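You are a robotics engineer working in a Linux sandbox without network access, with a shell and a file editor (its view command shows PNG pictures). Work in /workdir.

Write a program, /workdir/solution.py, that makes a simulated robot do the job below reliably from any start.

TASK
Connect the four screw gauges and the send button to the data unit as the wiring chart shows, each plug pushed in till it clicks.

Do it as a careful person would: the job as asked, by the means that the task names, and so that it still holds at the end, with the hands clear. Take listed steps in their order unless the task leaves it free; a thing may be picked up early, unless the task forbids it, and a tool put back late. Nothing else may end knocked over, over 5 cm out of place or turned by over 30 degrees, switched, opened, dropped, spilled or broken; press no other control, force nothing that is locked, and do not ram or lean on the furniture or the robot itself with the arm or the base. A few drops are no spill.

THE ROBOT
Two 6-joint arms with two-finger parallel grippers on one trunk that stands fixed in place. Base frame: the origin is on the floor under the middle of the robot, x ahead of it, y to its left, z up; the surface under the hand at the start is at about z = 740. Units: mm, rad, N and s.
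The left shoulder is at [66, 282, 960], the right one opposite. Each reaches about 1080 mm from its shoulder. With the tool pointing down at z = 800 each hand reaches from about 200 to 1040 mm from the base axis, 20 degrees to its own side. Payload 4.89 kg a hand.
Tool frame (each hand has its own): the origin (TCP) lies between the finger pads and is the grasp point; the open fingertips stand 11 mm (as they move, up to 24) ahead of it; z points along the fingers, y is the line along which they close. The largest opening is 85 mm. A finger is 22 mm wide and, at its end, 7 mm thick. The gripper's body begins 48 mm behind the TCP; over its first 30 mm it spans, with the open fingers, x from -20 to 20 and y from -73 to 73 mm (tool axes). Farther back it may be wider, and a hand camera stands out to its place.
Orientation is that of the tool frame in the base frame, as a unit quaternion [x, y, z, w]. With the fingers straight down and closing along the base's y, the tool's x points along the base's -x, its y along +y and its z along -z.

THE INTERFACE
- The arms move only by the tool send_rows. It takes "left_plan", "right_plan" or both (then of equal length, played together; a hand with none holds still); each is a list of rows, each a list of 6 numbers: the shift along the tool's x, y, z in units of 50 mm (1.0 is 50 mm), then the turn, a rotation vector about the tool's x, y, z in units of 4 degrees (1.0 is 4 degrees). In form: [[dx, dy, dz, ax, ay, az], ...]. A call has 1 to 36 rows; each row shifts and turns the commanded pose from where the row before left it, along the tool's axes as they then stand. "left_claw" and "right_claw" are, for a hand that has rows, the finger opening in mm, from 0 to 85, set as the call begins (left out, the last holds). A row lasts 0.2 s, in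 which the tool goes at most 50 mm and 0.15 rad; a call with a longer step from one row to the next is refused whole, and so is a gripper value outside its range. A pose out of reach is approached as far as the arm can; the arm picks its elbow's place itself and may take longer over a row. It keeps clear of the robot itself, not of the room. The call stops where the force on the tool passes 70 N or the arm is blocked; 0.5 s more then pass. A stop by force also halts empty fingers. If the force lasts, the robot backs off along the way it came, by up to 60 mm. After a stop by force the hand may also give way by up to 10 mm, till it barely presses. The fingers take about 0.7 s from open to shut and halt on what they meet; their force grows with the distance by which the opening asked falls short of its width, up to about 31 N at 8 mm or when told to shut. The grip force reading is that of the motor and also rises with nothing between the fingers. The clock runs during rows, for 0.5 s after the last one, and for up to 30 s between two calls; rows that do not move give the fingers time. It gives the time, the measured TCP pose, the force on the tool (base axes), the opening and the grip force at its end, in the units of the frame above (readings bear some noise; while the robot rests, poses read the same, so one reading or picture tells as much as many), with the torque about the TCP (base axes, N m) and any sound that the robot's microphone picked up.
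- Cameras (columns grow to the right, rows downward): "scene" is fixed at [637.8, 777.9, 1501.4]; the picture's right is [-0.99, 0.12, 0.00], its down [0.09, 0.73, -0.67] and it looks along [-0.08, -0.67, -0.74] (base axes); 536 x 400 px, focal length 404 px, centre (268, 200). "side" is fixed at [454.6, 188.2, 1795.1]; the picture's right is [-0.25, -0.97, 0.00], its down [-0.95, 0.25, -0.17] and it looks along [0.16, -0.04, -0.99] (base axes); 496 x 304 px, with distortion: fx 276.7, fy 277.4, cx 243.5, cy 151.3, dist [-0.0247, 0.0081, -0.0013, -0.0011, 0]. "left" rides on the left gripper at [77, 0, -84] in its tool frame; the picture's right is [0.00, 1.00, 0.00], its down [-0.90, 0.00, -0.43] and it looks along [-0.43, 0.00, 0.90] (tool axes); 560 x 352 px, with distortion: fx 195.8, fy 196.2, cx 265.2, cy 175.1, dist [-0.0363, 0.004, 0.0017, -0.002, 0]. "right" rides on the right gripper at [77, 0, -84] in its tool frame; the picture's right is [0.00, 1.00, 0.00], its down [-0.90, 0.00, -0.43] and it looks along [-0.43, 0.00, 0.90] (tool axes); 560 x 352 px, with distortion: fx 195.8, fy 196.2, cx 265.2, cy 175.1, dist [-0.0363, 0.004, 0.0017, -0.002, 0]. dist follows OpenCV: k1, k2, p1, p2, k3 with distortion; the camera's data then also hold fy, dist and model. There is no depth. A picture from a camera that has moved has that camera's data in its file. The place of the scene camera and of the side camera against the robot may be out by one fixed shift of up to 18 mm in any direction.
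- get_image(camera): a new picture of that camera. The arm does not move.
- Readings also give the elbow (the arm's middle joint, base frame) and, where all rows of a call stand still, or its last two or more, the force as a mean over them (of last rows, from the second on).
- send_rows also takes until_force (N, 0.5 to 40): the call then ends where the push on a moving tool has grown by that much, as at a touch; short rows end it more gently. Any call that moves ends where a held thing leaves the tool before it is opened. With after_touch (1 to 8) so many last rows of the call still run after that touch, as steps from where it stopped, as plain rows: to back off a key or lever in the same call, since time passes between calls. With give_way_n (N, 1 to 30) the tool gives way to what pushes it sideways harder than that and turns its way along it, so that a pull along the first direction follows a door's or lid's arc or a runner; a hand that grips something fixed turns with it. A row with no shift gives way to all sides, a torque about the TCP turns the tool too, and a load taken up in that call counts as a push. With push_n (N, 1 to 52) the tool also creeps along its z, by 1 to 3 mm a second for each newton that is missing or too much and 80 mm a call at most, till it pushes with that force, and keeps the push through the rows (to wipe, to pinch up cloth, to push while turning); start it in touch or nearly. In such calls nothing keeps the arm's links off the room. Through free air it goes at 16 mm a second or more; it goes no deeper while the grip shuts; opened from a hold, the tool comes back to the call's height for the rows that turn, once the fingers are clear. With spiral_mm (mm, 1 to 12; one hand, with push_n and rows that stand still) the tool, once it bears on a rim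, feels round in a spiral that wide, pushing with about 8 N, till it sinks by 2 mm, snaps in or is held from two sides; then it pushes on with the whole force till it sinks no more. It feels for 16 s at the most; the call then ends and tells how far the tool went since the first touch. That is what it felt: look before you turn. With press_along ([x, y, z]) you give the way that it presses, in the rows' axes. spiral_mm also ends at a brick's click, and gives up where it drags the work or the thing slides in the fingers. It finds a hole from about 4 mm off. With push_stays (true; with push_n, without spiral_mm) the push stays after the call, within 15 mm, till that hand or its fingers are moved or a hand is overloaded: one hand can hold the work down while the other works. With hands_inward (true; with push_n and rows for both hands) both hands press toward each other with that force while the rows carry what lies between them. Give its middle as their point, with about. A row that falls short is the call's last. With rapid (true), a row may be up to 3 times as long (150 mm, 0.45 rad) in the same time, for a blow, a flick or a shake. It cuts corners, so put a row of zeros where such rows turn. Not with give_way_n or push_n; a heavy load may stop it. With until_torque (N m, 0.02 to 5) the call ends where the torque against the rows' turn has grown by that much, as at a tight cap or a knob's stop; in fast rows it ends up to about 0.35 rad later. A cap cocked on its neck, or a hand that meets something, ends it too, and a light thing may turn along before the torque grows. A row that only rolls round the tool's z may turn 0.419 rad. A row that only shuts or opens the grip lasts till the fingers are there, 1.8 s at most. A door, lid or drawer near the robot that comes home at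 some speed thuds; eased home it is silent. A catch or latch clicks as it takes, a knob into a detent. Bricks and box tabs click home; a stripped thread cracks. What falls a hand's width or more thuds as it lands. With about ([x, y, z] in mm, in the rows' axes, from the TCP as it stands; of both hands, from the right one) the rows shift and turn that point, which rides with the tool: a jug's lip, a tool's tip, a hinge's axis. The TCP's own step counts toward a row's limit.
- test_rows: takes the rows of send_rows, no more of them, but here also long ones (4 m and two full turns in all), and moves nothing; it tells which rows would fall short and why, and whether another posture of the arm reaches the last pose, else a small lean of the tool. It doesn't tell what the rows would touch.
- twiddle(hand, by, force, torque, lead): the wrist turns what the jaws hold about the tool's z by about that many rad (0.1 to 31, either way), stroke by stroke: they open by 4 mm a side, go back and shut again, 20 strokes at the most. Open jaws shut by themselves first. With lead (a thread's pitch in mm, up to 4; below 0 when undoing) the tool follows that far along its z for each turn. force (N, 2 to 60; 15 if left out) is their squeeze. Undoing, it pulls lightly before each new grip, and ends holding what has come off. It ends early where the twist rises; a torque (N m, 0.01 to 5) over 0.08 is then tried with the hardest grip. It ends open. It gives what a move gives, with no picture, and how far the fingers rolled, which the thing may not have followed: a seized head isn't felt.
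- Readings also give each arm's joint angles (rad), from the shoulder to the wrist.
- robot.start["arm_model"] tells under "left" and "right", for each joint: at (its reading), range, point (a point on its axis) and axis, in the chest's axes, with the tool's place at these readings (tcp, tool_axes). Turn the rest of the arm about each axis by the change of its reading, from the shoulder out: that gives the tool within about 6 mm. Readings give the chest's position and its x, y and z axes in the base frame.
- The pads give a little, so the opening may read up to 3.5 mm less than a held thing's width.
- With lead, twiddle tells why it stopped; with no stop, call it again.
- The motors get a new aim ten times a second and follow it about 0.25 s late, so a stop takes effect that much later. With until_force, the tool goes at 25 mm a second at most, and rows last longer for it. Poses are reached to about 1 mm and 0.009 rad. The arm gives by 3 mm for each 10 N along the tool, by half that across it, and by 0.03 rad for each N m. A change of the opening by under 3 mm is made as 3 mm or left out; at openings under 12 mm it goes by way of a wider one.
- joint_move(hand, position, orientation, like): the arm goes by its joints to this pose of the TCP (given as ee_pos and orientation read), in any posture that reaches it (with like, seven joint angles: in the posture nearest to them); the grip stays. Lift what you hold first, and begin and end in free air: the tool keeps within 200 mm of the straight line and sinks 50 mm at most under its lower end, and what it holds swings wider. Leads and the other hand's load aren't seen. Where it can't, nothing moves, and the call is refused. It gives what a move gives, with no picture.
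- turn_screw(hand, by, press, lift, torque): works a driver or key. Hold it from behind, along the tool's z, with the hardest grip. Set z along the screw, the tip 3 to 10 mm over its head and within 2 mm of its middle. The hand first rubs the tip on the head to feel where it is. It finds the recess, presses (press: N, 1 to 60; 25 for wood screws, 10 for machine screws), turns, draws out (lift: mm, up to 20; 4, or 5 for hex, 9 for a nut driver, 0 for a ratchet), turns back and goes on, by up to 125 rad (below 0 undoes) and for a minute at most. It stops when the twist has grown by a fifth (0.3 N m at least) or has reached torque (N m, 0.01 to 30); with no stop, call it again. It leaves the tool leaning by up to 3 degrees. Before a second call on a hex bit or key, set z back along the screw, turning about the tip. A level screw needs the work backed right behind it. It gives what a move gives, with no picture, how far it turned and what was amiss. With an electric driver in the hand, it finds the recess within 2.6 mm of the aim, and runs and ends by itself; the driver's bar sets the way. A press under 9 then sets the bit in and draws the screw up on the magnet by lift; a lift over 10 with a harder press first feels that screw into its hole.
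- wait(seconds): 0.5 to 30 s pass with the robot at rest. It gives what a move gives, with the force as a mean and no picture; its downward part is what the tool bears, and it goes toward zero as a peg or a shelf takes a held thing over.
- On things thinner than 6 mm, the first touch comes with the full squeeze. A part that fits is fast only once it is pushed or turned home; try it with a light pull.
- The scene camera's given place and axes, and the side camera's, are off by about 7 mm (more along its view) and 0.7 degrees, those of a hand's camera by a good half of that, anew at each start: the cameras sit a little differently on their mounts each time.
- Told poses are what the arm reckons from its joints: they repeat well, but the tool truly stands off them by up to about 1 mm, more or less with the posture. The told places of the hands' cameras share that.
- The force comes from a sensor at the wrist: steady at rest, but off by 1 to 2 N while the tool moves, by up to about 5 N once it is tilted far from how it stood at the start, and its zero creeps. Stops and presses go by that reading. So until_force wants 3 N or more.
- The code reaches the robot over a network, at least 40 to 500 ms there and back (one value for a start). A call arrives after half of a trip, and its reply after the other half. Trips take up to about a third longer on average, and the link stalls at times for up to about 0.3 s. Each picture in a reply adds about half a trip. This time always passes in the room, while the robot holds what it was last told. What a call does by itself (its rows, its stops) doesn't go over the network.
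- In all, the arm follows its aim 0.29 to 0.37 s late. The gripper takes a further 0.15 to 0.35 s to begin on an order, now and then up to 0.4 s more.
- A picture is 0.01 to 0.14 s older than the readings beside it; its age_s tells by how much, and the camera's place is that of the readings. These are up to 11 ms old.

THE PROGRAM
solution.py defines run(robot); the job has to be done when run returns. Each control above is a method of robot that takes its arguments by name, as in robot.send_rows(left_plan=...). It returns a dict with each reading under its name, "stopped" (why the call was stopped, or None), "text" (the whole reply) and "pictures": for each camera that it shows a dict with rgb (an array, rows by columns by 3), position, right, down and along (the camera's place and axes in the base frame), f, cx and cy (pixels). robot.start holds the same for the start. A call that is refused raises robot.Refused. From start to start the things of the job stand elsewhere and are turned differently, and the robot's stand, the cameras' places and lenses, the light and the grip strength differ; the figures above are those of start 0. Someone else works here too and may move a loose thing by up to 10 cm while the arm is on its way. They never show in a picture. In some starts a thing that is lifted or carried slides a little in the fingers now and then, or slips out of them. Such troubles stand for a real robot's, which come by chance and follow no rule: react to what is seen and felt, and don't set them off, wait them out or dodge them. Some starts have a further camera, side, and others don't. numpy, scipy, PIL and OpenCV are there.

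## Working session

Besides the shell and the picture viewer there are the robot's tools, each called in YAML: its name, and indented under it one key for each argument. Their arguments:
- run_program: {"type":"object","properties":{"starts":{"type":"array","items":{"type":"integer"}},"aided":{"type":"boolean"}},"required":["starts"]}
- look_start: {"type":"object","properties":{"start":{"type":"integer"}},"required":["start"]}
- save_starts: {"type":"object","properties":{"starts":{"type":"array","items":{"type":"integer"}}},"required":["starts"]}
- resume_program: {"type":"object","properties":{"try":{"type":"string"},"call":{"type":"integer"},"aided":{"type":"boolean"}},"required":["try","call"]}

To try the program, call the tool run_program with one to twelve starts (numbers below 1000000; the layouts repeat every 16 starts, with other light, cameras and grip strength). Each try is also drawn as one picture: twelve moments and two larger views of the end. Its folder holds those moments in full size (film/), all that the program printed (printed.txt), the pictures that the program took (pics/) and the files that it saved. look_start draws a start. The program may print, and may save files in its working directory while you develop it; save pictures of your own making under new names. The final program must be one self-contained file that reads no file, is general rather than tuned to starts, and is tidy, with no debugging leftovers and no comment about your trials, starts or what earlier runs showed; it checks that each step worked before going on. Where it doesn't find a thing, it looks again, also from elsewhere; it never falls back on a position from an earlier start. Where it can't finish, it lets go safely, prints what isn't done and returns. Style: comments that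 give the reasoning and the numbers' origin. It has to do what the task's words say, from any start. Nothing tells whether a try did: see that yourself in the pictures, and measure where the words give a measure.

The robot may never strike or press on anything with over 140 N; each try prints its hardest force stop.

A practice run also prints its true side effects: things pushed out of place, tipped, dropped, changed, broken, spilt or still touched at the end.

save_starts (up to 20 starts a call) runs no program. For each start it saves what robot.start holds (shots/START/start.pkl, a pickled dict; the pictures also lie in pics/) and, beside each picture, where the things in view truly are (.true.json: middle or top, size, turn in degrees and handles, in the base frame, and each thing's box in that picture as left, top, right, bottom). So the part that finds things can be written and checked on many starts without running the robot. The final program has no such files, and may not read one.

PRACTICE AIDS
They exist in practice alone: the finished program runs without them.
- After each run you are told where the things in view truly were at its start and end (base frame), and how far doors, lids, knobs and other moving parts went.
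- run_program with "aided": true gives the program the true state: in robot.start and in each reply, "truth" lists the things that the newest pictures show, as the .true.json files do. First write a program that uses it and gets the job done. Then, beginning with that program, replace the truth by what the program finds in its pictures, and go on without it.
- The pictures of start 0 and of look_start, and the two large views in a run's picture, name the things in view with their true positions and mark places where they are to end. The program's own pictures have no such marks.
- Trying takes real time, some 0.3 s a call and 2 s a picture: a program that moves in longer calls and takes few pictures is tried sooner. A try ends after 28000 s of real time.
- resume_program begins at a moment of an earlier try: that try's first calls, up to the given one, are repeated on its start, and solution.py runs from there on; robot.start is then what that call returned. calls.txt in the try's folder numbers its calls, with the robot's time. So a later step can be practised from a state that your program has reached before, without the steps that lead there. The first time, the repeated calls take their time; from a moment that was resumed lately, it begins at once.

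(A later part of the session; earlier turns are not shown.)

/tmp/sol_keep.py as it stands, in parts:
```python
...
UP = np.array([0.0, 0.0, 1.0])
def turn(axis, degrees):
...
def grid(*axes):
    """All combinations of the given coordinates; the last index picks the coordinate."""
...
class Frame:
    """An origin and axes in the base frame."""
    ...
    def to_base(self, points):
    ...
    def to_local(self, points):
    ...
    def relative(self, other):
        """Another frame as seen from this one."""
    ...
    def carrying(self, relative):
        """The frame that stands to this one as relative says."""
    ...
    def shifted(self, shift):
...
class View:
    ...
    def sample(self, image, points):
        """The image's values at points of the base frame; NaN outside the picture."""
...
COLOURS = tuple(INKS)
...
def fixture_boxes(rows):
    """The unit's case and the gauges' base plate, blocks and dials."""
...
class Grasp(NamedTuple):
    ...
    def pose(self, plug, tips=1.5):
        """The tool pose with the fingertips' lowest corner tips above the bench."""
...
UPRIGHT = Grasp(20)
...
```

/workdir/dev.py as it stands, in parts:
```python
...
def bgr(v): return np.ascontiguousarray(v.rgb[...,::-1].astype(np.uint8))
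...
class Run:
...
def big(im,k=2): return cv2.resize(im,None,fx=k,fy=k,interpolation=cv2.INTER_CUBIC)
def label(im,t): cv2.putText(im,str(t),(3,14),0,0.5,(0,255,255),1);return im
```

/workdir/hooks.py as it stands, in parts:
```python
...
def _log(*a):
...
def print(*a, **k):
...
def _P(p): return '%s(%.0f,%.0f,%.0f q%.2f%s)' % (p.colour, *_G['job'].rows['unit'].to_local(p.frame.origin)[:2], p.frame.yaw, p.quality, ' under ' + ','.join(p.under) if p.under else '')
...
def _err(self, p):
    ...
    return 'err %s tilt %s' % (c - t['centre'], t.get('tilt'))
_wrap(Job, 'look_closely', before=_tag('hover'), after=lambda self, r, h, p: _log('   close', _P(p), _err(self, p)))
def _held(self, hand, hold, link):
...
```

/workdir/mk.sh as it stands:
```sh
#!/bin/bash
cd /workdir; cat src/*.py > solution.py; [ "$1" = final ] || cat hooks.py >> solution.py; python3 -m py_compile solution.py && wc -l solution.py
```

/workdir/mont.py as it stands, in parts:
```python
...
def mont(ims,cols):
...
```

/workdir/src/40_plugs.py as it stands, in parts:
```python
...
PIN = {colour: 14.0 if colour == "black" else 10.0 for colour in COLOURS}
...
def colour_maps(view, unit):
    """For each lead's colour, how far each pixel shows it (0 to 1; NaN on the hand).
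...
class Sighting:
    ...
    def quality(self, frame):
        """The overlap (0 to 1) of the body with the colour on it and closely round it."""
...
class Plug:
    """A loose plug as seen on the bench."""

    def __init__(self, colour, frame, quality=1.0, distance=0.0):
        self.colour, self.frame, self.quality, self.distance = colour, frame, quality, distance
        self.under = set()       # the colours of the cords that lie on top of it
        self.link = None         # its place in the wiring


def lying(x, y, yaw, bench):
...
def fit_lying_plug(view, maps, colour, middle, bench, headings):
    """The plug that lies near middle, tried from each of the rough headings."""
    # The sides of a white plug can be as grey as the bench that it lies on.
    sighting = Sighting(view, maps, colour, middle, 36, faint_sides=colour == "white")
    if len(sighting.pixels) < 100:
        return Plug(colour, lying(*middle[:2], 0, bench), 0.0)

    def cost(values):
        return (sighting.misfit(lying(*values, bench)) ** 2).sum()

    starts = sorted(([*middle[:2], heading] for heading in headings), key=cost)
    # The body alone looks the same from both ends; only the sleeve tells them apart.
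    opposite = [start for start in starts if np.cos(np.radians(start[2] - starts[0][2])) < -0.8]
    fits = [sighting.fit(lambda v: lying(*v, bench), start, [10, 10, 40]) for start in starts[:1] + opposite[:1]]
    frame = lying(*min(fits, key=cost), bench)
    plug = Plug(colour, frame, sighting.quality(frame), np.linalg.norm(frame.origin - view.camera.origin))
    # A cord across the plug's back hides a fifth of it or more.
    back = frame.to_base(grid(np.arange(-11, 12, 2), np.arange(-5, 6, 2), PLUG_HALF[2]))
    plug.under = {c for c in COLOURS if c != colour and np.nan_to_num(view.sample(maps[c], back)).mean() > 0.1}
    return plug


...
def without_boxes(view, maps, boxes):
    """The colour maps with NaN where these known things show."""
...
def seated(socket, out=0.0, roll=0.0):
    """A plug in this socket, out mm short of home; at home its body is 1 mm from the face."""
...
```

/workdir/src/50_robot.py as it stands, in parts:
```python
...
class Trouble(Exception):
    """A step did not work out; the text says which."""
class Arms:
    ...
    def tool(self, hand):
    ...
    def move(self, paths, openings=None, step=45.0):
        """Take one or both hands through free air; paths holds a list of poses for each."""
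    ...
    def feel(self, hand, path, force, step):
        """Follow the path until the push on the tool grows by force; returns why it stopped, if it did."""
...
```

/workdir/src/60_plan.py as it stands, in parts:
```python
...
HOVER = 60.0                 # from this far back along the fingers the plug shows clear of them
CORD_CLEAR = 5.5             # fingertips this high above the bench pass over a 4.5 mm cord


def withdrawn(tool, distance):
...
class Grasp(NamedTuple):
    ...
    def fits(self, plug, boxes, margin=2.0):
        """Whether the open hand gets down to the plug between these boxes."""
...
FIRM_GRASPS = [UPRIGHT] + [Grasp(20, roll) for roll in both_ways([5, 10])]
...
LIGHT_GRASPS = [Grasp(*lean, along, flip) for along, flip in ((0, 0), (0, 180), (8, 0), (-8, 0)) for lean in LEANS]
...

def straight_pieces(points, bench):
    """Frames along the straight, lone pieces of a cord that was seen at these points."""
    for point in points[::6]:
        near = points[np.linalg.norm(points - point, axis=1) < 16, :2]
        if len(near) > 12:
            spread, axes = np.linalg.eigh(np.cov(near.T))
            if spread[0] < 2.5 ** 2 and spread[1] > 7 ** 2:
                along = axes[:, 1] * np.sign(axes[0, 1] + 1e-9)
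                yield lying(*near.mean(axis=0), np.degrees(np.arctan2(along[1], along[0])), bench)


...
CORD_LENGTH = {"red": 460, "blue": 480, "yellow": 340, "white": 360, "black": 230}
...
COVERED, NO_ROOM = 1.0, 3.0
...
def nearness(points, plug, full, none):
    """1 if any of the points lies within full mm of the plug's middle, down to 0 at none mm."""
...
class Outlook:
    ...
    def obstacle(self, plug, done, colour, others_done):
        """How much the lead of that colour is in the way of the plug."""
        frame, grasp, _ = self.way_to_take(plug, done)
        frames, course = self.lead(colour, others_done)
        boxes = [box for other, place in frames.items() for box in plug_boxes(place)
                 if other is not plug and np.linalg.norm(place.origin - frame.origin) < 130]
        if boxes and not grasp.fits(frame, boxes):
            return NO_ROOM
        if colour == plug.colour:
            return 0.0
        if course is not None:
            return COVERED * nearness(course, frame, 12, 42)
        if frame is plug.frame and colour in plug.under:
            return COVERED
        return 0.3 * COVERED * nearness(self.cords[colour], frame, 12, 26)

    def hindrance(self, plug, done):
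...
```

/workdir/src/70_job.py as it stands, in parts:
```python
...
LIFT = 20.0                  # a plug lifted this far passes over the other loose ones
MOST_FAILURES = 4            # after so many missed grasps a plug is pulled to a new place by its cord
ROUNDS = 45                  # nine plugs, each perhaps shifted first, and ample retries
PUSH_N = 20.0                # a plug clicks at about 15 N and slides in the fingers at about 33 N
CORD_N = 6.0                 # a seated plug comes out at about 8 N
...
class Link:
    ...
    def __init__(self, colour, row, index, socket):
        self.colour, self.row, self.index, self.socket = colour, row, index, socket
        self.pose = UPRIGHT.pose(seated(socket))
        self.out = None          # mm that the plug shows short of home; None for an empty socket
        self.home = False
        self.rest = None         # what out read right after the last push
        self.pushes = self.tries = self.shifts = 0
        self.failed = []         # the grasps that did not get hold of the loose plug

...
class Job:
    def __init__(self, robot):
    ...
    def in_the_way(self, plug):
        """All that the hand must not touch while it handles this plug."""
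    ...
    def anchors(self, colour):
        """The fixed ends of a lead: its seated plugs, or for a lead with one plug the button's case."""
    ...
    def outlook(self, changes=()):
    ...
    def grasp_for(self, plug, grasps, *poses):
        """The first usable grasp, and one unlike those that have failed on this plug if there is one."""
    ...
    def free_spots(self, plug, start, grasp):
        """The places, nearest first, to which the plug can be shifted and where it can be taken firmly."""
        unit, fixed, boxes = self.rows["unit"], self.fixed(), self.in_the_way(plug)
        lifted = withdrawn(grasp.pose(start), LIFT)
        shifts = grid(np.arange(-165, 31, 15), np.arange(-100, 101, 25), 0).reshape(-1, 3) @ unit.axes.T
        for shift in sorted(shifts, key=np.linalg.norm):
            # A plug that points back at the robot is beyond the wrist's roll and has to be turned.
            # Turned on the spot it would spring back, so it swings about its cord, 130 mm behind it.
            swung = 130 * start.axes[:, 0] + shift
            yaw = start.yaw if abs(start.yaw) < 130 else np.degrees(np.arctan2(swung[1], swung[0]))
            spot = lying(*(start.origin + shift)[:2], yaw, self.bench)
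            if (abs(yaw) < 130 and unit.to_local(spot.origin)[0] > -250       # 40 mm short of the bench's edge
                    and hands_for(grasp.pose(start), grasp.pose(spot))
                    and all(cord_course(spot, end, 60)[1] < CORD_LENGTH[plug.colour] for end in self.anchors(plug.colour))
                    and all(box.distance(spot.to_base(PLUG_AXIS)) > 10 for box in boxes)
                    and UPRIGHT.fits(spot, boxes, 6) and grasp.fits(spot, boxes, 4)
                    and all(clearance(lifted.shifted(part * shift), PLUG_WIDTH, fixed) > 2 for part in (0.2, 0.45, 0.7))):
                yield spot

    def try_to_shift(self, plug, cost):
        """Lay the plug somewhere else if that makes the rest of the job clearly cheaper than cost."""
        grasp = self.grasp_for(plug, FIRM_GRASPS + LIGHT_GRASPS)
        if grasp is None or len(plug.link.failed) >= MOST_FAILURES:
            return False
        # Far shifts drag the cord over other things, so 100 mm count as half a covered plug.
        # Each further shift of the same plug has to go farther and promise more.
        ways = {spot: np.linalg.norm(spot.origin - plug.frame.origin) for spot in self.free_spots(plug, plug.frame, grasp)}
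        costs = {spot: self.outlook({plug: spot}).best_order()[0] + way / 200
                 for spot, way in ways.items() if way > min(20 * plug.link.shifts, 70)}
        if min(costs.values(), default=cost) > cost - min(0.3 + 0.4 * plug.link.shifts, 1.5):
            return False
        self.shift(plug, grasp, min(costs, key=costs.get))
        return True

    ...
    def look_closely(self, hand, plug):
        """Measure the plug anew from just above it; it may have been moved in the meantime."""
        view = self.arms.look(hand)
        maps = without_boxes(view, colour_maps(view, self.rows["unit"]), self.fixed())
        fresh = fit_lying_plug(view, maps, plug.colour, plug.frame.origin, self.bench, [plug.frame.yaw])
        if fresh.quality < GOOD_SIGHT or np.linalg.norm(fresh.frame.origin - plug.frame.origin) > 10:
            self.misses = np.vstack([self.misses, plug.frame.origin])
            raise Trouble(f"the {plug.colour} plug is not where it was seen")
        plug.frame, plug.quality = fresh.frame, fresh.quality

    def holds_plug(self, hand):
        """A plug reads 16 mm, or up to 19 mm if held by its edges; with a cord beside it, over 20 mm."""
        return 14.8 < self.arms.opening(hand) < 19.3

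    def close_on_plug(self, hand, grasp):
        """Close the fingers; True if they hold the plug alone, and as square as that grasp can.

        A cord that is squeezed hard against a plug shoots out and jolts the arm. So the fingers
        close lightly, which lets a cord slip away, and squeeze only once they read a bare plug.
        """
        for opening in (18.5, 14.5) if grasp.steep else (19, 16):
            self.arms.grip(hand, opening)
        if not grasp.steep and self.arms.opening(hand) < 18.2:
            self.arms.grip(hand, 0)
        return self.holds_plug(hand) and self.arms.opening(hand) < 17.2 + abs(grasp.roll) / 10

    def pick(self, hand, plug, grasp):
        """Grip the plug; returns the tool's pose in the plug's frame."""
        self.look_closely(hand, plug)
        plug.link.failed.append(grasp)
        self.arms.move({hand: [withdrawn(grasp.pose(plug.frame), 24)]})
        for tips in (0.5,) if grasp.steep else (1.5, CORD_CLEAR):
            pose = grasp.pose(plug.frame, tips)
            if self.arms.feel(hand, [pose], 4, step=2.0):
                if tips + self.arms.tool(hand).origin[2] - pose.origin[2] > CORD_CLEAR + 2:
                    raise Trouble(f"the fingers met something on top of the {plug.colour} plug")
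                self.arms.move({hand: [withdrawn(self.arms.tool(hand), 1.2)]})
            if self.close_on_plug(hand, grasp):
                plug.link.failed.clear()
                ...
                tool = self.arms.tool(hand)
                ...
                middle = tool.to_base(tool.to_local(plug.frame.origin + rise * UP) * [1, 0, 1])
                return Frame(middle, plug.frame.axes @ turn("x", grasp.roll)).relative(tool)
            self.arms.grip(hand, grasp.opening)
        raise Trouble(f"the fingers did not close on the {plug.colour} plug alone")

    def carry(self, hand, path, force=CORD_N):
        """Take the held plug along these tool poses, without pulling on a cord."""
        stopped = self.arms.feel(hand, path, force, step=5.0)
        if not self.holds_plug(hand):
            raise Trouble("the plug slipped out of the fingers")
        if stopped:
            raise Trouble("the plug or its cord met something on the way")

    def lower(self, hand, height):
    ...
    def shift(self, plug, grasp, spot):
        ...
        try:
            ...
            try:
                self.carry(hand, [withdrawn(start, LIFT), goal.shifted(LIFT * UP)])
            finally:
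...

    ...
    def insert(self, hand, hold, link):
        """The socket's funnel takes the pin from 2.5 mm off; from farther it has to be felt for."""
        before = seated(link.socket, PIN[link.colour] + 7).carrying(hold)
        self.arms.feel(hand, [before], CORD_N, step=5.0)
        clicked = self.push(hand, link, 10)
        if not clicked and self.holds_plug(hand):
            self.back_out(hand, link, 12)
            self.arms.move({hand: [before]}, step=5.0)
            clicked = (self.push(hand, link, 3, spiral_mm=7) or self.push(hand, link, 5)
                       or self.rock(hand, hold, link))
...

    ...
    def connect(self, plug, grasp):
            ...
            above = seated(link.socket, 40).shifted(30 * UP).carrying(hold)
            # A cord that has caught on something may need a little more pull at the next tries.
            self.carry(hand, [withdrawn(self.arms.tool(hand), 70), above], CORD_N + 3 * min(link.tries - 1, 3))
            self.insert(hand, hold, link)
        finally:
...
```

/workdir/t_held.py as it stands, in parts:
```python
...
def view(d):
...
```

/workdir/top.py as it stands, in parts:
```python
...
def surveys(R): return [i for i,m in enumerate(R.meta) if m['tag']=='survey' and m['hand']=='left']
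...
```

View /workdir/v/a.png

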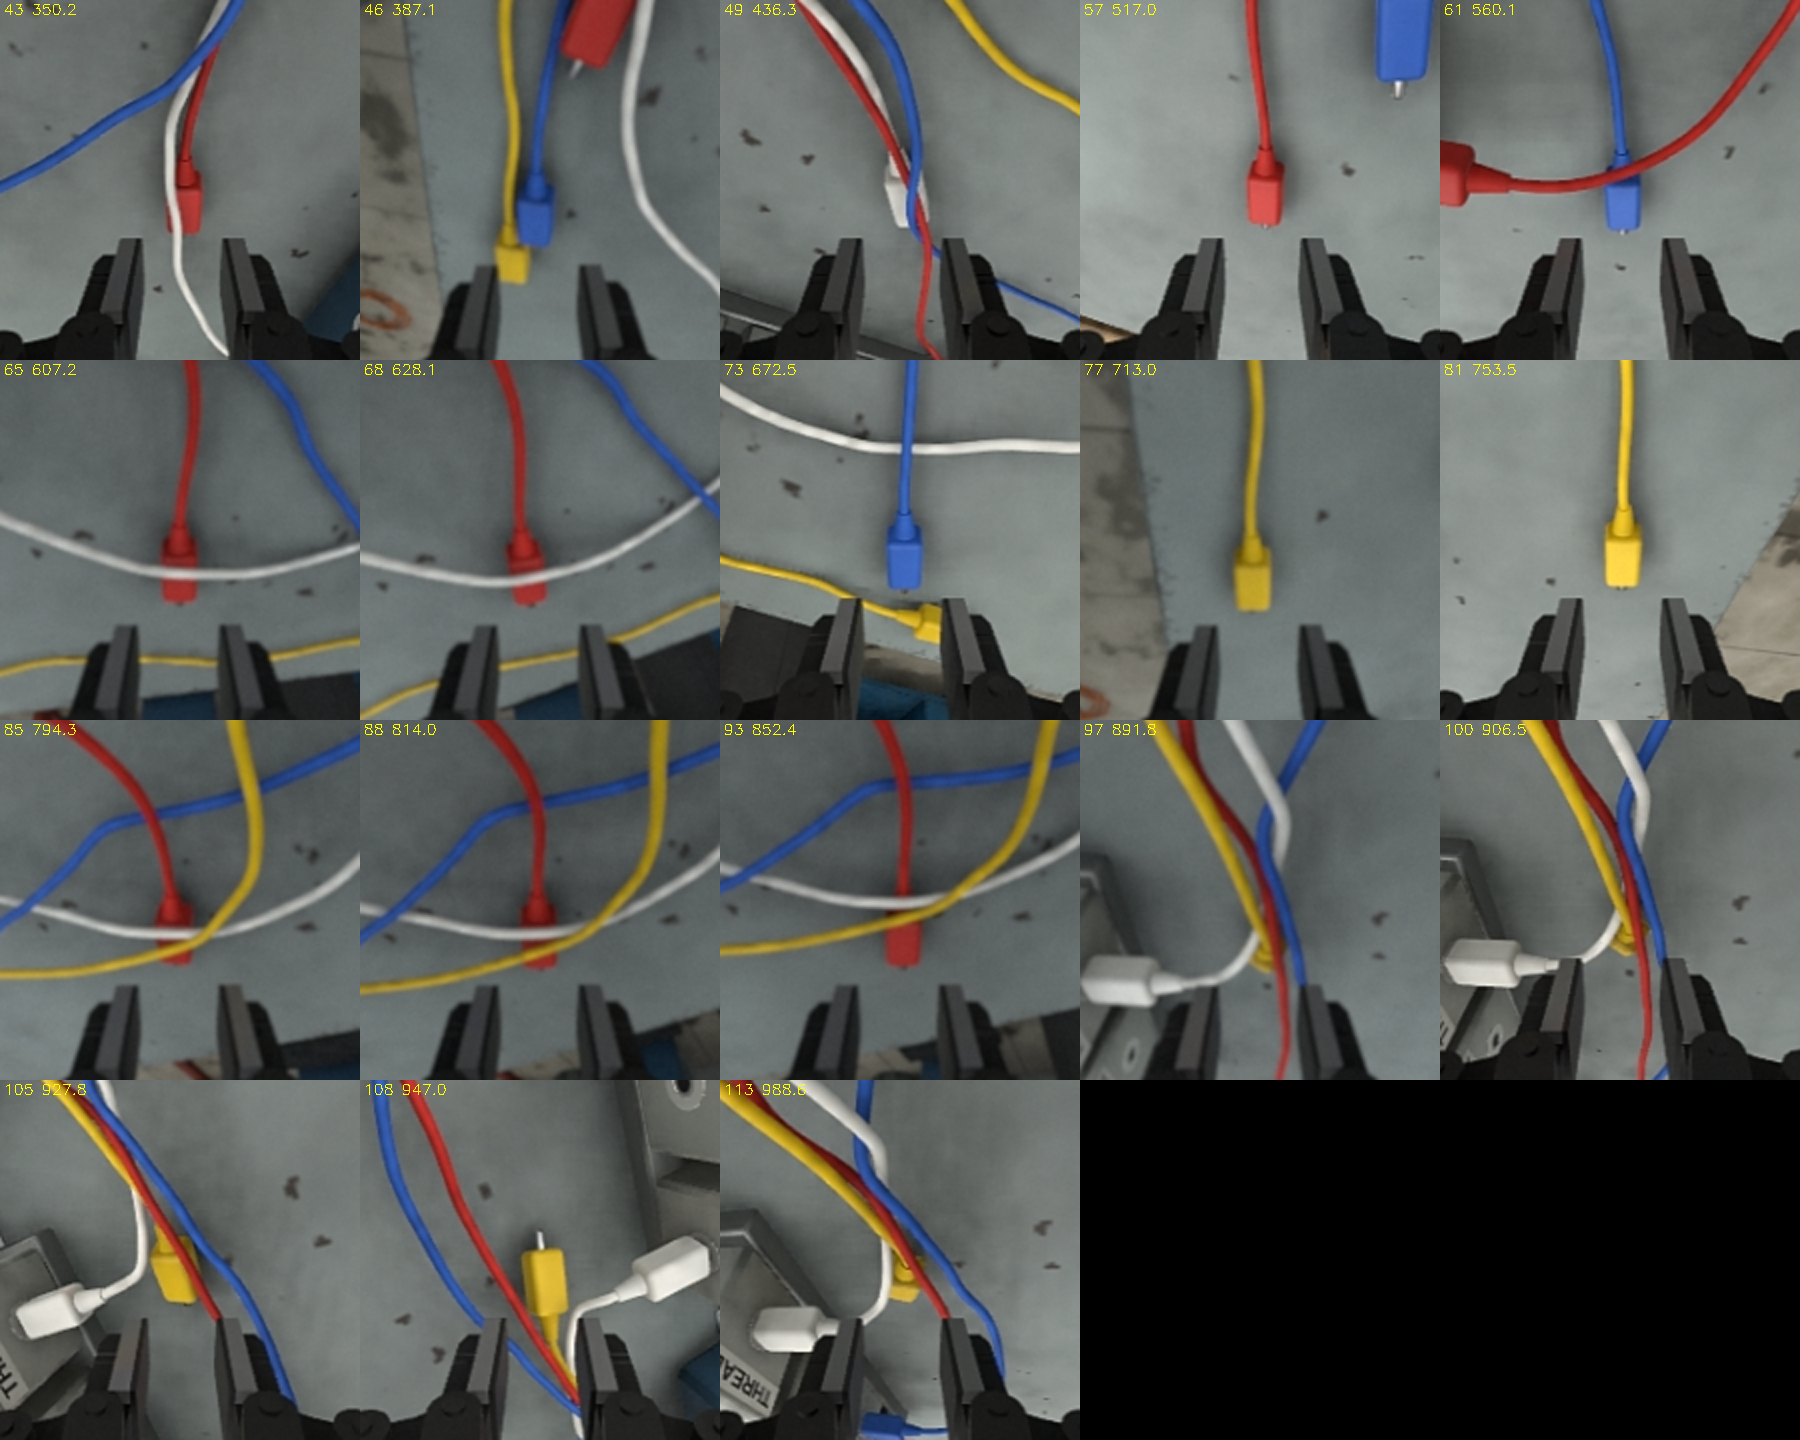

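```bash
cd /workdir && cat > t_aloft.py <<'E'
from top import *
import re
def cases(runs):
    for r in runs:
        R=Run(r);L=open(f'runs/{r}/log.txt').read().split('\n');S=surveys(R)
        for k,l in enumerate(L):
            m=re.search(r'close (\w+)\((-?\d+),(-?\d+),(-?\d+)',l)
            if m:
                i=int(L[k-1].split()[2]);s=max(x for x in S if x<i)
                p=R.U.to_base([float(m[2]),float(m[3]),-37])
                yield r,R,i,s,m[1],lying(p[0],p[1],float(m[4]),R.bench)
def aloft(R,i,s,colour,f):
    sv=min((R[s],R[s+1]),key=lambda v:np.linalg.norm(v.camera.origin-f.origin))
    views=[(v,without_boxes(v,colour_maps(v,R.U),fixture_boxes(R.rows))) for v in (R[i],sv)]
    points=f.to_base(grid(np.arange(-80,30,2),np.arange(-56,57,2),np.arange(6,40,2))).reshape(-1,3)
    out={}
    for c in COLOURS:
        if c!=colour:
            sh=np.nan_to_num(np.min([v.sample(m[c],points) for v,m in views],axis=0))
            out[c]=points[sh>0.45]
    return out
def count(pts,f,back=0,side=0):
    L=UPRIGHT.pose(f).shifted(f.axes@[-back,side,0]).to_local(pts)
    return int(((abs(L[:,0])<14)&(abs(L[:,1])<21)).sum())
if __name__=='__main__':
    runs=[x.split('/')[1] for x in sorted(glob.glob('runs/02[156]*/views.pkl'))]
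    ims=[];n=0
    for r,R,i,s,colour,f in cases(runs):
        A=aloft(R,i,s,colour,f);n+=1
        cs={c:count(p,f) for c,p in A.items()}
        if sum(cs.values())>3:
            allp=np.concatenate(list(A.values()))
            E=sorted((count(allp,f,b,sd)+np.hypot(b,sd)/3,b,sd) for b in (0,15,30,45) for sd in (0,20,-20,32,-32))[0]
            v=R[i];im=big(bgr(v)[100:220,215:315],2)
            ims.append(label(im,f"{r[-2:]}:{i} n{sum(cs.values())} {E[1]},{E[2]} {E[0]:.0f}"))
            print(r,i,colour,{c:x for c,x in cs.items() if x},end='; ')
    print(n,len(ims));cv2.imwrite('v/a.png',mont(ims,8))
E
time python3 t_aloft.py
```

```text
021_start49 27 red {'white': 369, 'black': 1}; 021_start50 21 blue {'black': 246}; 021_start50 28 blue {'red': 180, 'black': 7}; 021_start50 31 white {'red': 41}; 021_start50 39 red {'blue': 4, 'white': 192}; 021_start54 20 white {'black': 37}; 021_start54 23 blue {'black': 169}; 021_start54 26 white {'blue': 780, 'black': 26}; 021_start54 29 red {'blue': 329}; 021_start54 36 white {'red': 294, 'blue': 109}; 021_start54 39 white {'red': 491, 'blue': 200}; 021_start54 43 red {'blue': 250, 'white': 23}; 021_start54 61 white {'black': 4}; 021_start59 20 white {'red': 18}; 021_start61 24 yellow {'black': 95}; 021_start61 31 white {'red': 151}; 025_start64 20 white {'black': 643}; 025_start75 20 white {'red': 55}; 026_start66 20 blue {'black': 190}; 026_start66 31 white {'red': 5}; 026_start66 39 red {'blue': 62}; 026_start66 46 white {'black': 9}; 026_start69 20 white {'black': 447}; 026_start69 49 red {'blue': 129}; 026_start70 23 blue {'black': 71}; 026_start70 26 white {'blue': 3, 'black': 61}; 026_start70 29 white {'blue': 4, 'black': 85}; 026_start70 32 blue {'red': 128}; 026_start70 48 red {'blue': 152}; 026_start70 51 red {'blue':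 67}; 026_start71 20 blue {'black': 352}; 026_start71 23 white {'black': 432}; 026_start73 20 blue {'black': 32}; 026_start73 23 red {'black': 191}; 026_start73 46 white {'black': 5}; 026_start76 20 white {'black': 367}; 026_start79 20 blue {'black': 44}; 026_start79 30 yellow {'black': 7}; 026_start85 20 white {'black': 691}; 026_start85 26 white {'blue': 13}; 026_start86 20 white {'black': 32}; 026_start86 23 blue {'black': 191}; 026_start86 30 red {'blue': 217}; 026_start86 36 white {'black': 4}; 026_start86 43 red {'white': 118}; 026_start86 46 blue {'yellow': 487}; 026_start86 49 white {'red': 113, 'blue': 168}; 026_start86 65 red {'white': 107}; 026_start86 68 red {'white': 101}; 026_start86 85 red {'yellow': 268, 'white': 74}; 026_start86 88 red {'yellow': 175, 'white': 77}; 026_start86 93 red {'yellow': 142}; 026_start86 100 yellow {'red': 580, 'blue': 211, 'white': 79}; 026_start86 105 yellow {'red': 468, 'blue': 105, 'white': 402}; 026_start86 108 yellow {'red': 527, 'blue': 13, 'white': 197}; 026_start86 113 yellow {'red': 168, 'white': 121}; 026_start86 122 yellow {'red': 345, 'blue': 53, 'white': 400}; 026_start86 127 yellow {'red': 331, 'blue': 27, 'white': 472}; 259 58
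real	0m39.454s
user	0m34.165s
sys	0m1.507s
```

View /workdir/v/a.png

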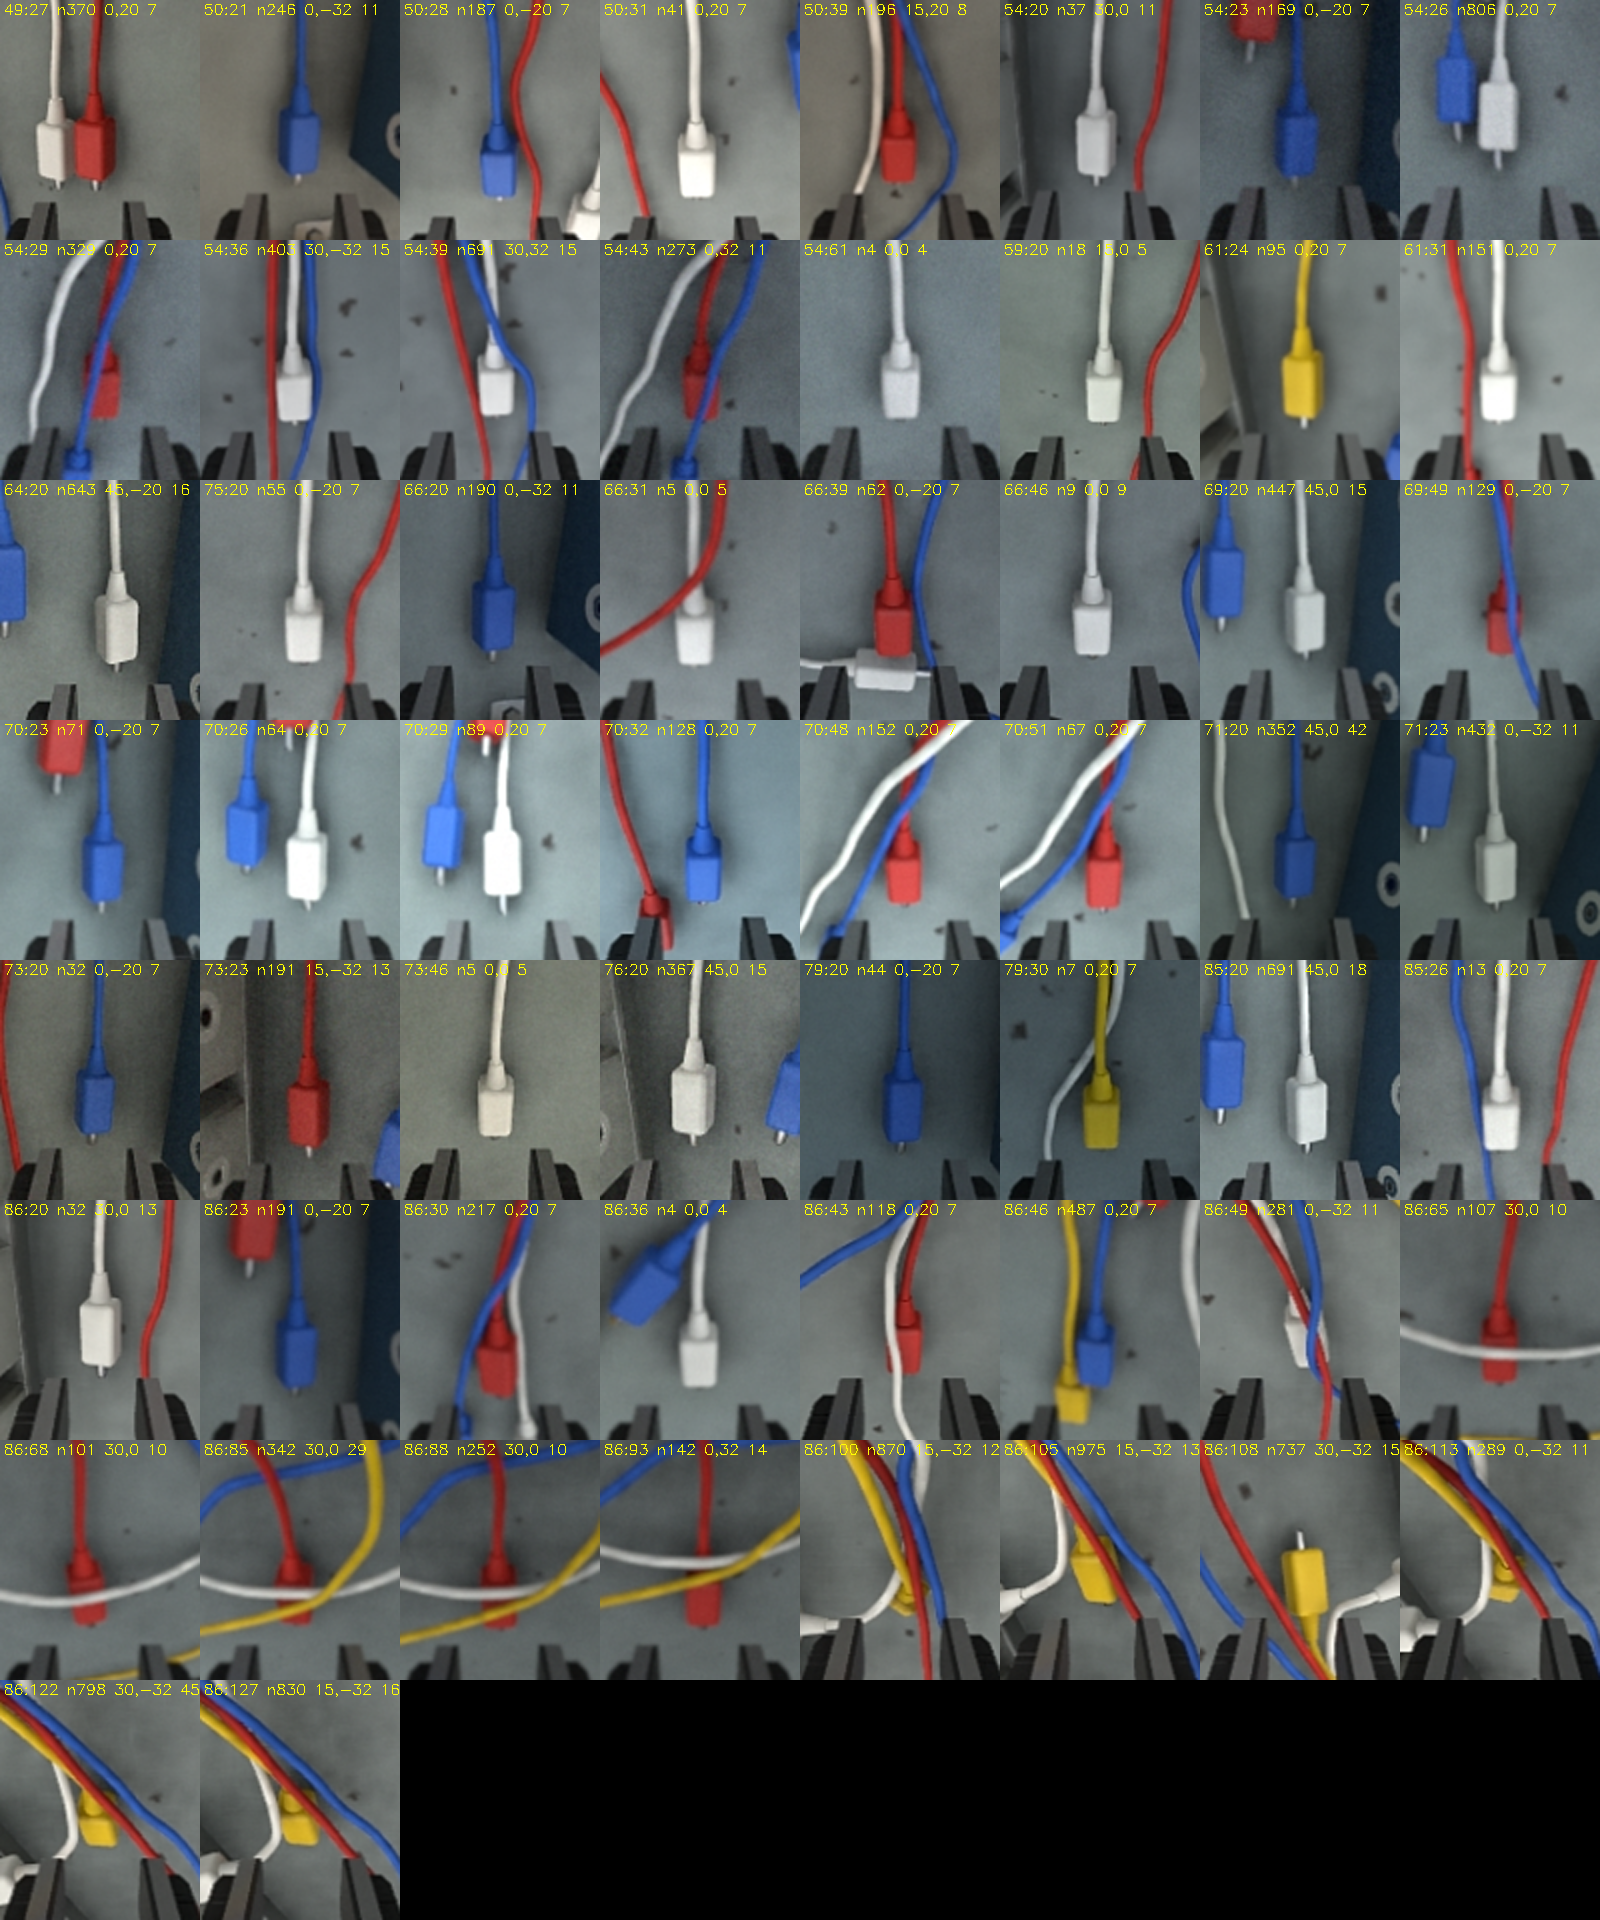

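```bash
cd /workdir && cp -r src old/src_026 && python3 - <<'E'
import re
def sub(f,a,b):
    s=open(f).read();assert s.count(a)==1,(f,a,s.count(a));open(f,'w').write(s.replace(a,b))
P='src/40_plugs.py';L='src/60_plan.py';J='src/70_job.py'
sub(P,'''    def __init__(self, colour, frame, quality=1.0, distance=0.0):
        self.colour, self.frame, self.quality, self.distance = colour, frame, quality, distance
        self.under = set()       # the colours of the cords that lie on top of it
        self.link = None         # its place in the wiring
''','''    def __init__(self, colour, frame, quality=1.0, view=None, maps=None):
        self.colour, self.frame, self.quality = colour, frame, quality
        self.view, self.maps = view, maps
        self.under = set()       # the colours of the cords that lie on top of it
        self.link = None         # its place in the wiring

    @property
    def distance(self):
        return np.linalg.norm(self.frame.origin - self.view.camera.origin)

    def shown(self, colour, points):
        """How far its picture shows that colour at these points of the base frame."""
        return np.nan_to_num(self.view.sample(self.maps[colour], points))
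''')
sub(P,'''        return Plug(colour, lying(*middle[:2], 0, bench), 0.0)
''','''        return Plug(colour, lying(*middle[:2], 0, bench), 0.0, view, maps)
''')
sub(P,'''    plug = Plug(colour, frame, sighting.quality(frame), np.linalg.norm(frame.origin - view.camera.origin))
''','''    plug = Plug(colour, frame, sighting.quality(frame), view, maps)
''')
sub(P,'''and np.nan_to_num(view.sample(maps[c], back)).mean() > 0.1}
    return plug
''','''and plug.shown(c, back).mean() > 0.1}
    return plug


def cords_over(plug, earlier):
    """Points on the cords that pass over a plug: places that show a cord's colour in both its pictures."""
    local = grid(np.arange(-90, 30, 2), np.arange(-56, 57, 2), np.arange(6, 40, 2)).reshape(-1, 3)
    above = (np.abs(local[:, :2] + [3, 0]) < [17, 8]).all(axis=1)
    points = plug.frame.to_base(local)
    found = np.zeros(len(points), bool)
    for colour in COLOURS:
        shown = np.minimum(plug.shown(colour, points), earlier.shown(colour, points)) > 0.45
        # 20 mm of cord fill about 40 points of this grid.
        if colour != plug.colour and shown[above].sum() > 12:
            found |= shown
    return points[found]
''')
sub(L,'''def straight_pieces(points, bench):''','''def way_past(cords, plug, grasp, boxes):
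    """The shift (back, aside) from the plug at which the fingers come down clear of these cords."""
    def caught(shift):
        local = grasp.pose(plug.shifted(plug.axes @ shift)).to_local(cords)
        return (np.abs(local[:, :2]) < [14, 21]).all(axis=1).sum() + np.linalg.norm(shift) / 3

    for shift in sorted(grid(np.arange(-60, 1, 15), [0, 20, -20, 32, -32], 0).reshape(-1, 3), key=caught):
        if all(grasp.fits(plug.shifted(plug.axes @ stop), boxes) for stop in (shift + OVER_PLUG, shift * [1, 0, 0])):
            return shift
    return np.zeros(3)


def straight_pieces(points, bench):''')
sub(L,'''over a 4.5 mm cord
''','''over a 4.5 mm cord
OVER_PLUG = 15.3 * UP        # raised by this they skim a plug's back, below the middle of a cord on it
''')
sub(L,'''        if frame is plug.frame and colour in plug.under:
            return COVERED
        return 0.3 * COVERED * nearness(self.cords[colour], frame, 12, 26)
''','''        return self.cord_as_seen(plug, frame, colour)

    def cord_as_seen(self, plug, frame, colour):
        """How much the cord of that colour, as it lies now, is in the way of the plug in that frame."""
        if frame is plug.frame and colour in plug.under:
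            return COVERED
        return 0.3 * COVERED * nearness(self.cords[colour], frame, 12, 26)
''')
sub(J,'ROUNDS = 45 ','ROUNDS = 80 ')
sub(J,'self.pushes = self.tries = self.shifts = 0','self.pushes = self.tries = self.shifts = self.snags = 0')
sub(J,'''        for shift in sorted(shifts, key=np.linalg.norm):
            # A plug that points back at the robot is beyond the wrist's roll and has to be turned.
            # Turned on the spot it would spring back, so it swings about its cord, 130 mm behind it.
            swung = 130 * start.axes[:, 0] + shift
            yaw = start.yaw if abs(start.yaw) < 130 else np.degrees(np.arctan2(swung[1], swung[0]))
            spot = lying(*(start.origin + shift)[:2], yaw, self.bench)
            if (abs(yaw) < 130 and unit.to_local(spot.origin)[0] > -250       # 40 mm short of the bench's edge
''','''        anchors = self.anchors(plug.colour)
        ends = anchors + [other.frame for other in self.loose if other.colour == plug.colour and other is not plug]
        # A plug that points back at the robot is turned to point away from its lead's other end.
        aside = np.copysign(90, start.origin[1] - (ends + [plug.link.socket])[0].origin[1])
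        yaw = aside if abs(start.yaw) > BACKWARD else start.yaw
        for shift in sorted(shifts, key=np.linalg.norm):
            spot = lying(*(start.origin + shift)[:2], yaw, self.bench)
            if (unit.to_local(spot.origin)[0] > -250       # 40 mm short of the bench's edge
''')
sub(J,'''< CORD_LENGTH[plug.colour] for end in self.anchors(plug.colour))''','''< CORD_LENGTH[plug.colour] for end in anchors)''')
sub(J,'''        grasp = self.grasp_for(plug, FIRM_GRASPS + LIGHT_GRASPS)
        if grasp is None or len(plug.link.failed) >= MOST_FAILURES:
            return False
        # Far shifts drag the cord over other things, so 100 mm count as half a covered plug.
        # Each further shift of the same plug has to go farther and promise more.
''','''        # Taken the other way round, a plug that points backward can be turned to either side.
        grasp = self.grasp_for(plug, [grasp for grasp in FIRM_GRASPS + LIGHT_GRASPS
                                      if grasp.flip or abs(plug.frame.yaw) <= BACKWARD])
        if grasp is None or len(plug.link.failed) >= MOST_FAILURES:
            return False
        # A shift has to get past the cords that lie there now, and it stirs up the other leads:
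        # that counts as half a covered plug, and so does every 100 mm of its way.
        # Each further shift of the same plug has to go farther and promise more.
        now = self.outlook()
        cost -= sum(now.cord_as_seen(plug, plug.frame, colour) for colour in COLOURS if colour != plug.colour)
''')
sub(J,'cost - min(0.3 + 0.4 * plug.link.shifts, 1.5)','cost - min(0.5 + 0.4 * plug.link.shifts, 1.3)')
sub(J,'''        """Measure the plug anew from just above it; it may have been moved in the meantime."""''',
'''        """Measure the plug anew, as it may have been moved meanwhile; returns the cords over it."""''')
sub(J,'''        plug.frame, plug.quality = fresh.frame, fresh.quality
''','''        plug.frame, plug.quality = fresh.frame, fresh.quality
        return cords_over(fresh, plug)

    def brush_in(self, hand, plug, grasp, cords):
        """Come down beside or behind the cords over a plug, and push them off it with the fingers.

        Left there, they would be pressed under the fingertips or carried off between the fingers.
        Returns the way back along the plug that draws it out from under them.
        """
        shift = way_past(cords, plug.frame, grasp, self.in_the_way(plug))
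        back = plug.frame.axes[:, 0] * shift[0]
        high, low = grasp.pose(plug.frame).shifted(OVER_PLUG), grasp.pose(plug.frame, CORD_CLEAR)
        entry = high.shifted(plug.frame.axes @ shift)
        self.arms.move({hand: [withdrawn(entry, 45)]})
        if self.arms.feel(hand, [entry, high.shifted(back), low.shifted(back), low], 4, step=3.0):
            raise Trouble(f"the cords over the {plug.colour} plug did not give way")
        return back
''')
sub(J,'''        self.look_closely(hand, plug)
        plug.link.failed.append(grasp)
        self.arms.move({hand: [withdrawn(grasp.pose(plug.frame), 24)]})
''','''        cords, back = self.look_closely(hand, plug), np.zeros(3)
        plug.link.failed.append(grasp)
        if len(cords):
            back = self.brush_in(hand, plug, grasp, cords)
        else:
            self.arms.move({hand: [withdrawn(grasp.pose(plug.frame), 24)]})
''')
sub(J,'''                return Frame(middle, plug.frame.axes @ turn("x", grasp.roll)).relative(tool)
''','''                hold = Frame(middle, plug.frame.axes @ turn("x", grasp.roll)).relative(tool)
                if back.any():
                    self.arms.feel(hand, [tool.shifted(back + 2 * UP)], CORD_N, step=4.0)
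                    plug.frame = plug.frame.shifted(self.arms.tool(hand).origin - tool.origin)
                return hold
''')
sub(J,'''    def carry(self, hand, path, force=CORD_N):
        """Take the held plug along these tool poses, without pulling on a cord."""
        stopped = self.arms.feel(hand, path, force, step=5.0)
''','''    def carry(self, hand, link, path):
        """Take the held plug along these tool poses, without pulling on a cord."""
        # A cord that has caught on something may need a little more pull at the next tries.
        stopped = self.arms.feel(hand, path, CORD_N + 3 * min(link.snags, 3), step=5.0)
''')
sub(J,'''        if stopped:
            raise Trouble("the plug or its cord met''','''        if stopped:
            link.snags += 1
            raise Trouble("the plug or its cord met''')
sub(J,'self.carry(hand, [withdrawn(start, LIFT)','self.carry(hand, plug.link, [withdrawn(start, LIFT)')
sub(J,'''            # A cord that has caught on something may need a little more pull at the next tries.
            self.carry(hand, [withdrawn(self.arms.tool(hand), 70), above], CORD_N + 3 * min(link.tries - 1, 3))
''','''            self.carry(hand, link, [withdrawn(self.arms.tool(hand), 70), above])
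''')
sub(J,'''        before = seated(link.socket, PIN[link.colour] + 7).carrying(hold)
        self.arms.feel(hand, [before], CORD_N, step=5.0)
''','''        # The last stretch runs along the socket's axis, as the plug may have slid forward in the fingers.
        far, before = (seated(link.socket, PIN[link.colour] + gap).carrying(hold) for gap in (22, 7))
        self.arms.feel(hand, [far, before], CORD_N, step=5.0)
''')
sub(J,'''            self.arms.move({hand: [before]}, step=5.0)
''','''            self.arms.feel(hand, [before], CORD_N, step=5.0)
''')
sub(J,'''ROUNDS = 80 ''','''BACKWARD = 130.0             # a heading beyond this is near the end of the wrists' roll
ROUNDS = 80 ''')
sub('hooks.py',"_log('   close', _P(p), _err(self, p)))","_log('   close', _P(p), _err(self, p), 'over', len(r)))\n_wp = way_past\ndef way_past(*a):\n    r = _wp(*a); _log('   BRUSH', r); return r")
E
cat > t_aloft2.py <<'E'
from t_aloft import *
runs=[x.split('/')[1] for x in sorted(glob.glob('runs/0*/views.pkl')) if int(x[5:8])>=16]
ims=[];n=0;S=[]
for r,R,i,s,colour,f in cases(runs):
    sv=min((R[s],R[s+1]),key=lambda v:np.linalg.norm(v.camera.origin-f.origin))
    a,b=[Plug(colour,f,1,v,without_boxes(v,colour_maps(v,R.U),fixture_boxes(R.rows))) for v in (R[i],sv)]
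    c=cords_over(a,b);n+=1
    back=f.to_base(grid(np.arange(-11,12,2),np.arange(-5,6,2),8))
    wide=f.to_base(grid(np.arange(-24,25,2),np.arange(-14,15,2),8))
    S.append((r[-2:],i,colour,len(c),b.shown(colour,back).mean(),np.sort(b.shown(colour,back).ravel())[:14].mean(),max(b.shown(x,back).mean() for x in COLOURS if x!=colour),max(b.shown(x,wide).mean() for x in COLOURS if x not in(colour,'black'))))
    if len(c):
        E=way_past(c,f,UPRIGHT,[])
        ims.append(label(big(bgr(R[i])[100:220,215:315],2),f"{r[-2:]}:{i} n{len(c)} {E[0]:.0f},{E[1]:.0f}"))
print(n,len(ims));cv2.imwrite('v/a.png',mont(ims,8));pickle.dump(S,open('under.pkl','wb'))
for x in S:
    if x[3] or (x[5]<0.6 and x[7]>0.02) or x[6]>0.04: print(*x[:4],*np.round(x[4:],2))
E
python3 t_aloft2.py
```

```text
373 40
32 20 white 983 1.0 1.0 0.0 0.0
37 20 white 1226 1.0 0.99 0.0 0.0
39 20 blue 621 1.0 0.99 0.0 0.01
39 23 white 445 1.0 1.0 0.0 0.0
41 23 red 125 1.0 0.99 0.0 0.02
44 20 white 181 1.0 1.0 0.0 0.0
47 41 red 409 0.97 0.87 0.0 0.09
50 21 blue 531 0.98 0.91 0.0 0.01
54 29 red 1061 0.71 0.0 0.07 0.13
54 39 white 1734 1.0 1.0 0.0 0.15
54 43 red 1236 0.43 0.0 0.1 0.09
61 24 yellow 98 0.97 0.84 0.0 0.01
64 20 white 751 0.95 0.73 0.01 0.0
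66 77 red 128 0.71 0.01 0.07 0.06
66 80 red 0 0.7 0.0 0.05 0.05
66 83 red 94 0.65 0.0 0.06 0.06
69 20 white 511 1.0 1.0 0.0 0.0
69 49 red 366 0.9 0.49 0.02 0.09
69 53 blue 109 0.99 0.93 0.0 0.0
71 20 blue 706 0.99 0.97 0.0 0.0
71 23 white 542 1.0 1.0 0.0 0.0
73 23 red 425 1.0 0.99 0.0 0.02
76 20 white 470 1.0 1.0 0.0 0.0
79 48 blue 51 0.99 0.97 0.0 0.02
79 56 red 136 0.76 0.12 0.2 0.11
85 20 white 828 1.0 1.0 0.0 0.0
86 23 blue 1139 0.99 0.93 0.0 0.01
86 43 red 585 0.47 0.04 0.35 0.14
86 46 blue 1600 1.0 0.99 0.0 0.17
86 49 white 1724 0.33 0.0 0.21 0.08
86 65 red 259 0.86 0.29 0.1 0.11
86 68 red 260 0.78 0.14 0.16 0.1
86 85 red 1304 0.68 0.07 0.23 0.11
86 88 red 1257 0.71 0.09 0.22 0.11
86 93 red 996 0.99 0.97 0.0 0.11
86 100 yellow 1957 0.86 0.36 0.13 0.2
86 105 yellow 931 0.87 0.51 0.02 0.14
86 108 yellow 773 0.95 0.77 0.0 0.09
86 113 yellow 362 0.97 0.86 0.0 0.06
86 122 yellow 984 0.89 0.58 0.0 0.12
86 127 yellow 1037 0.73 0.21 0.07 0.14
```

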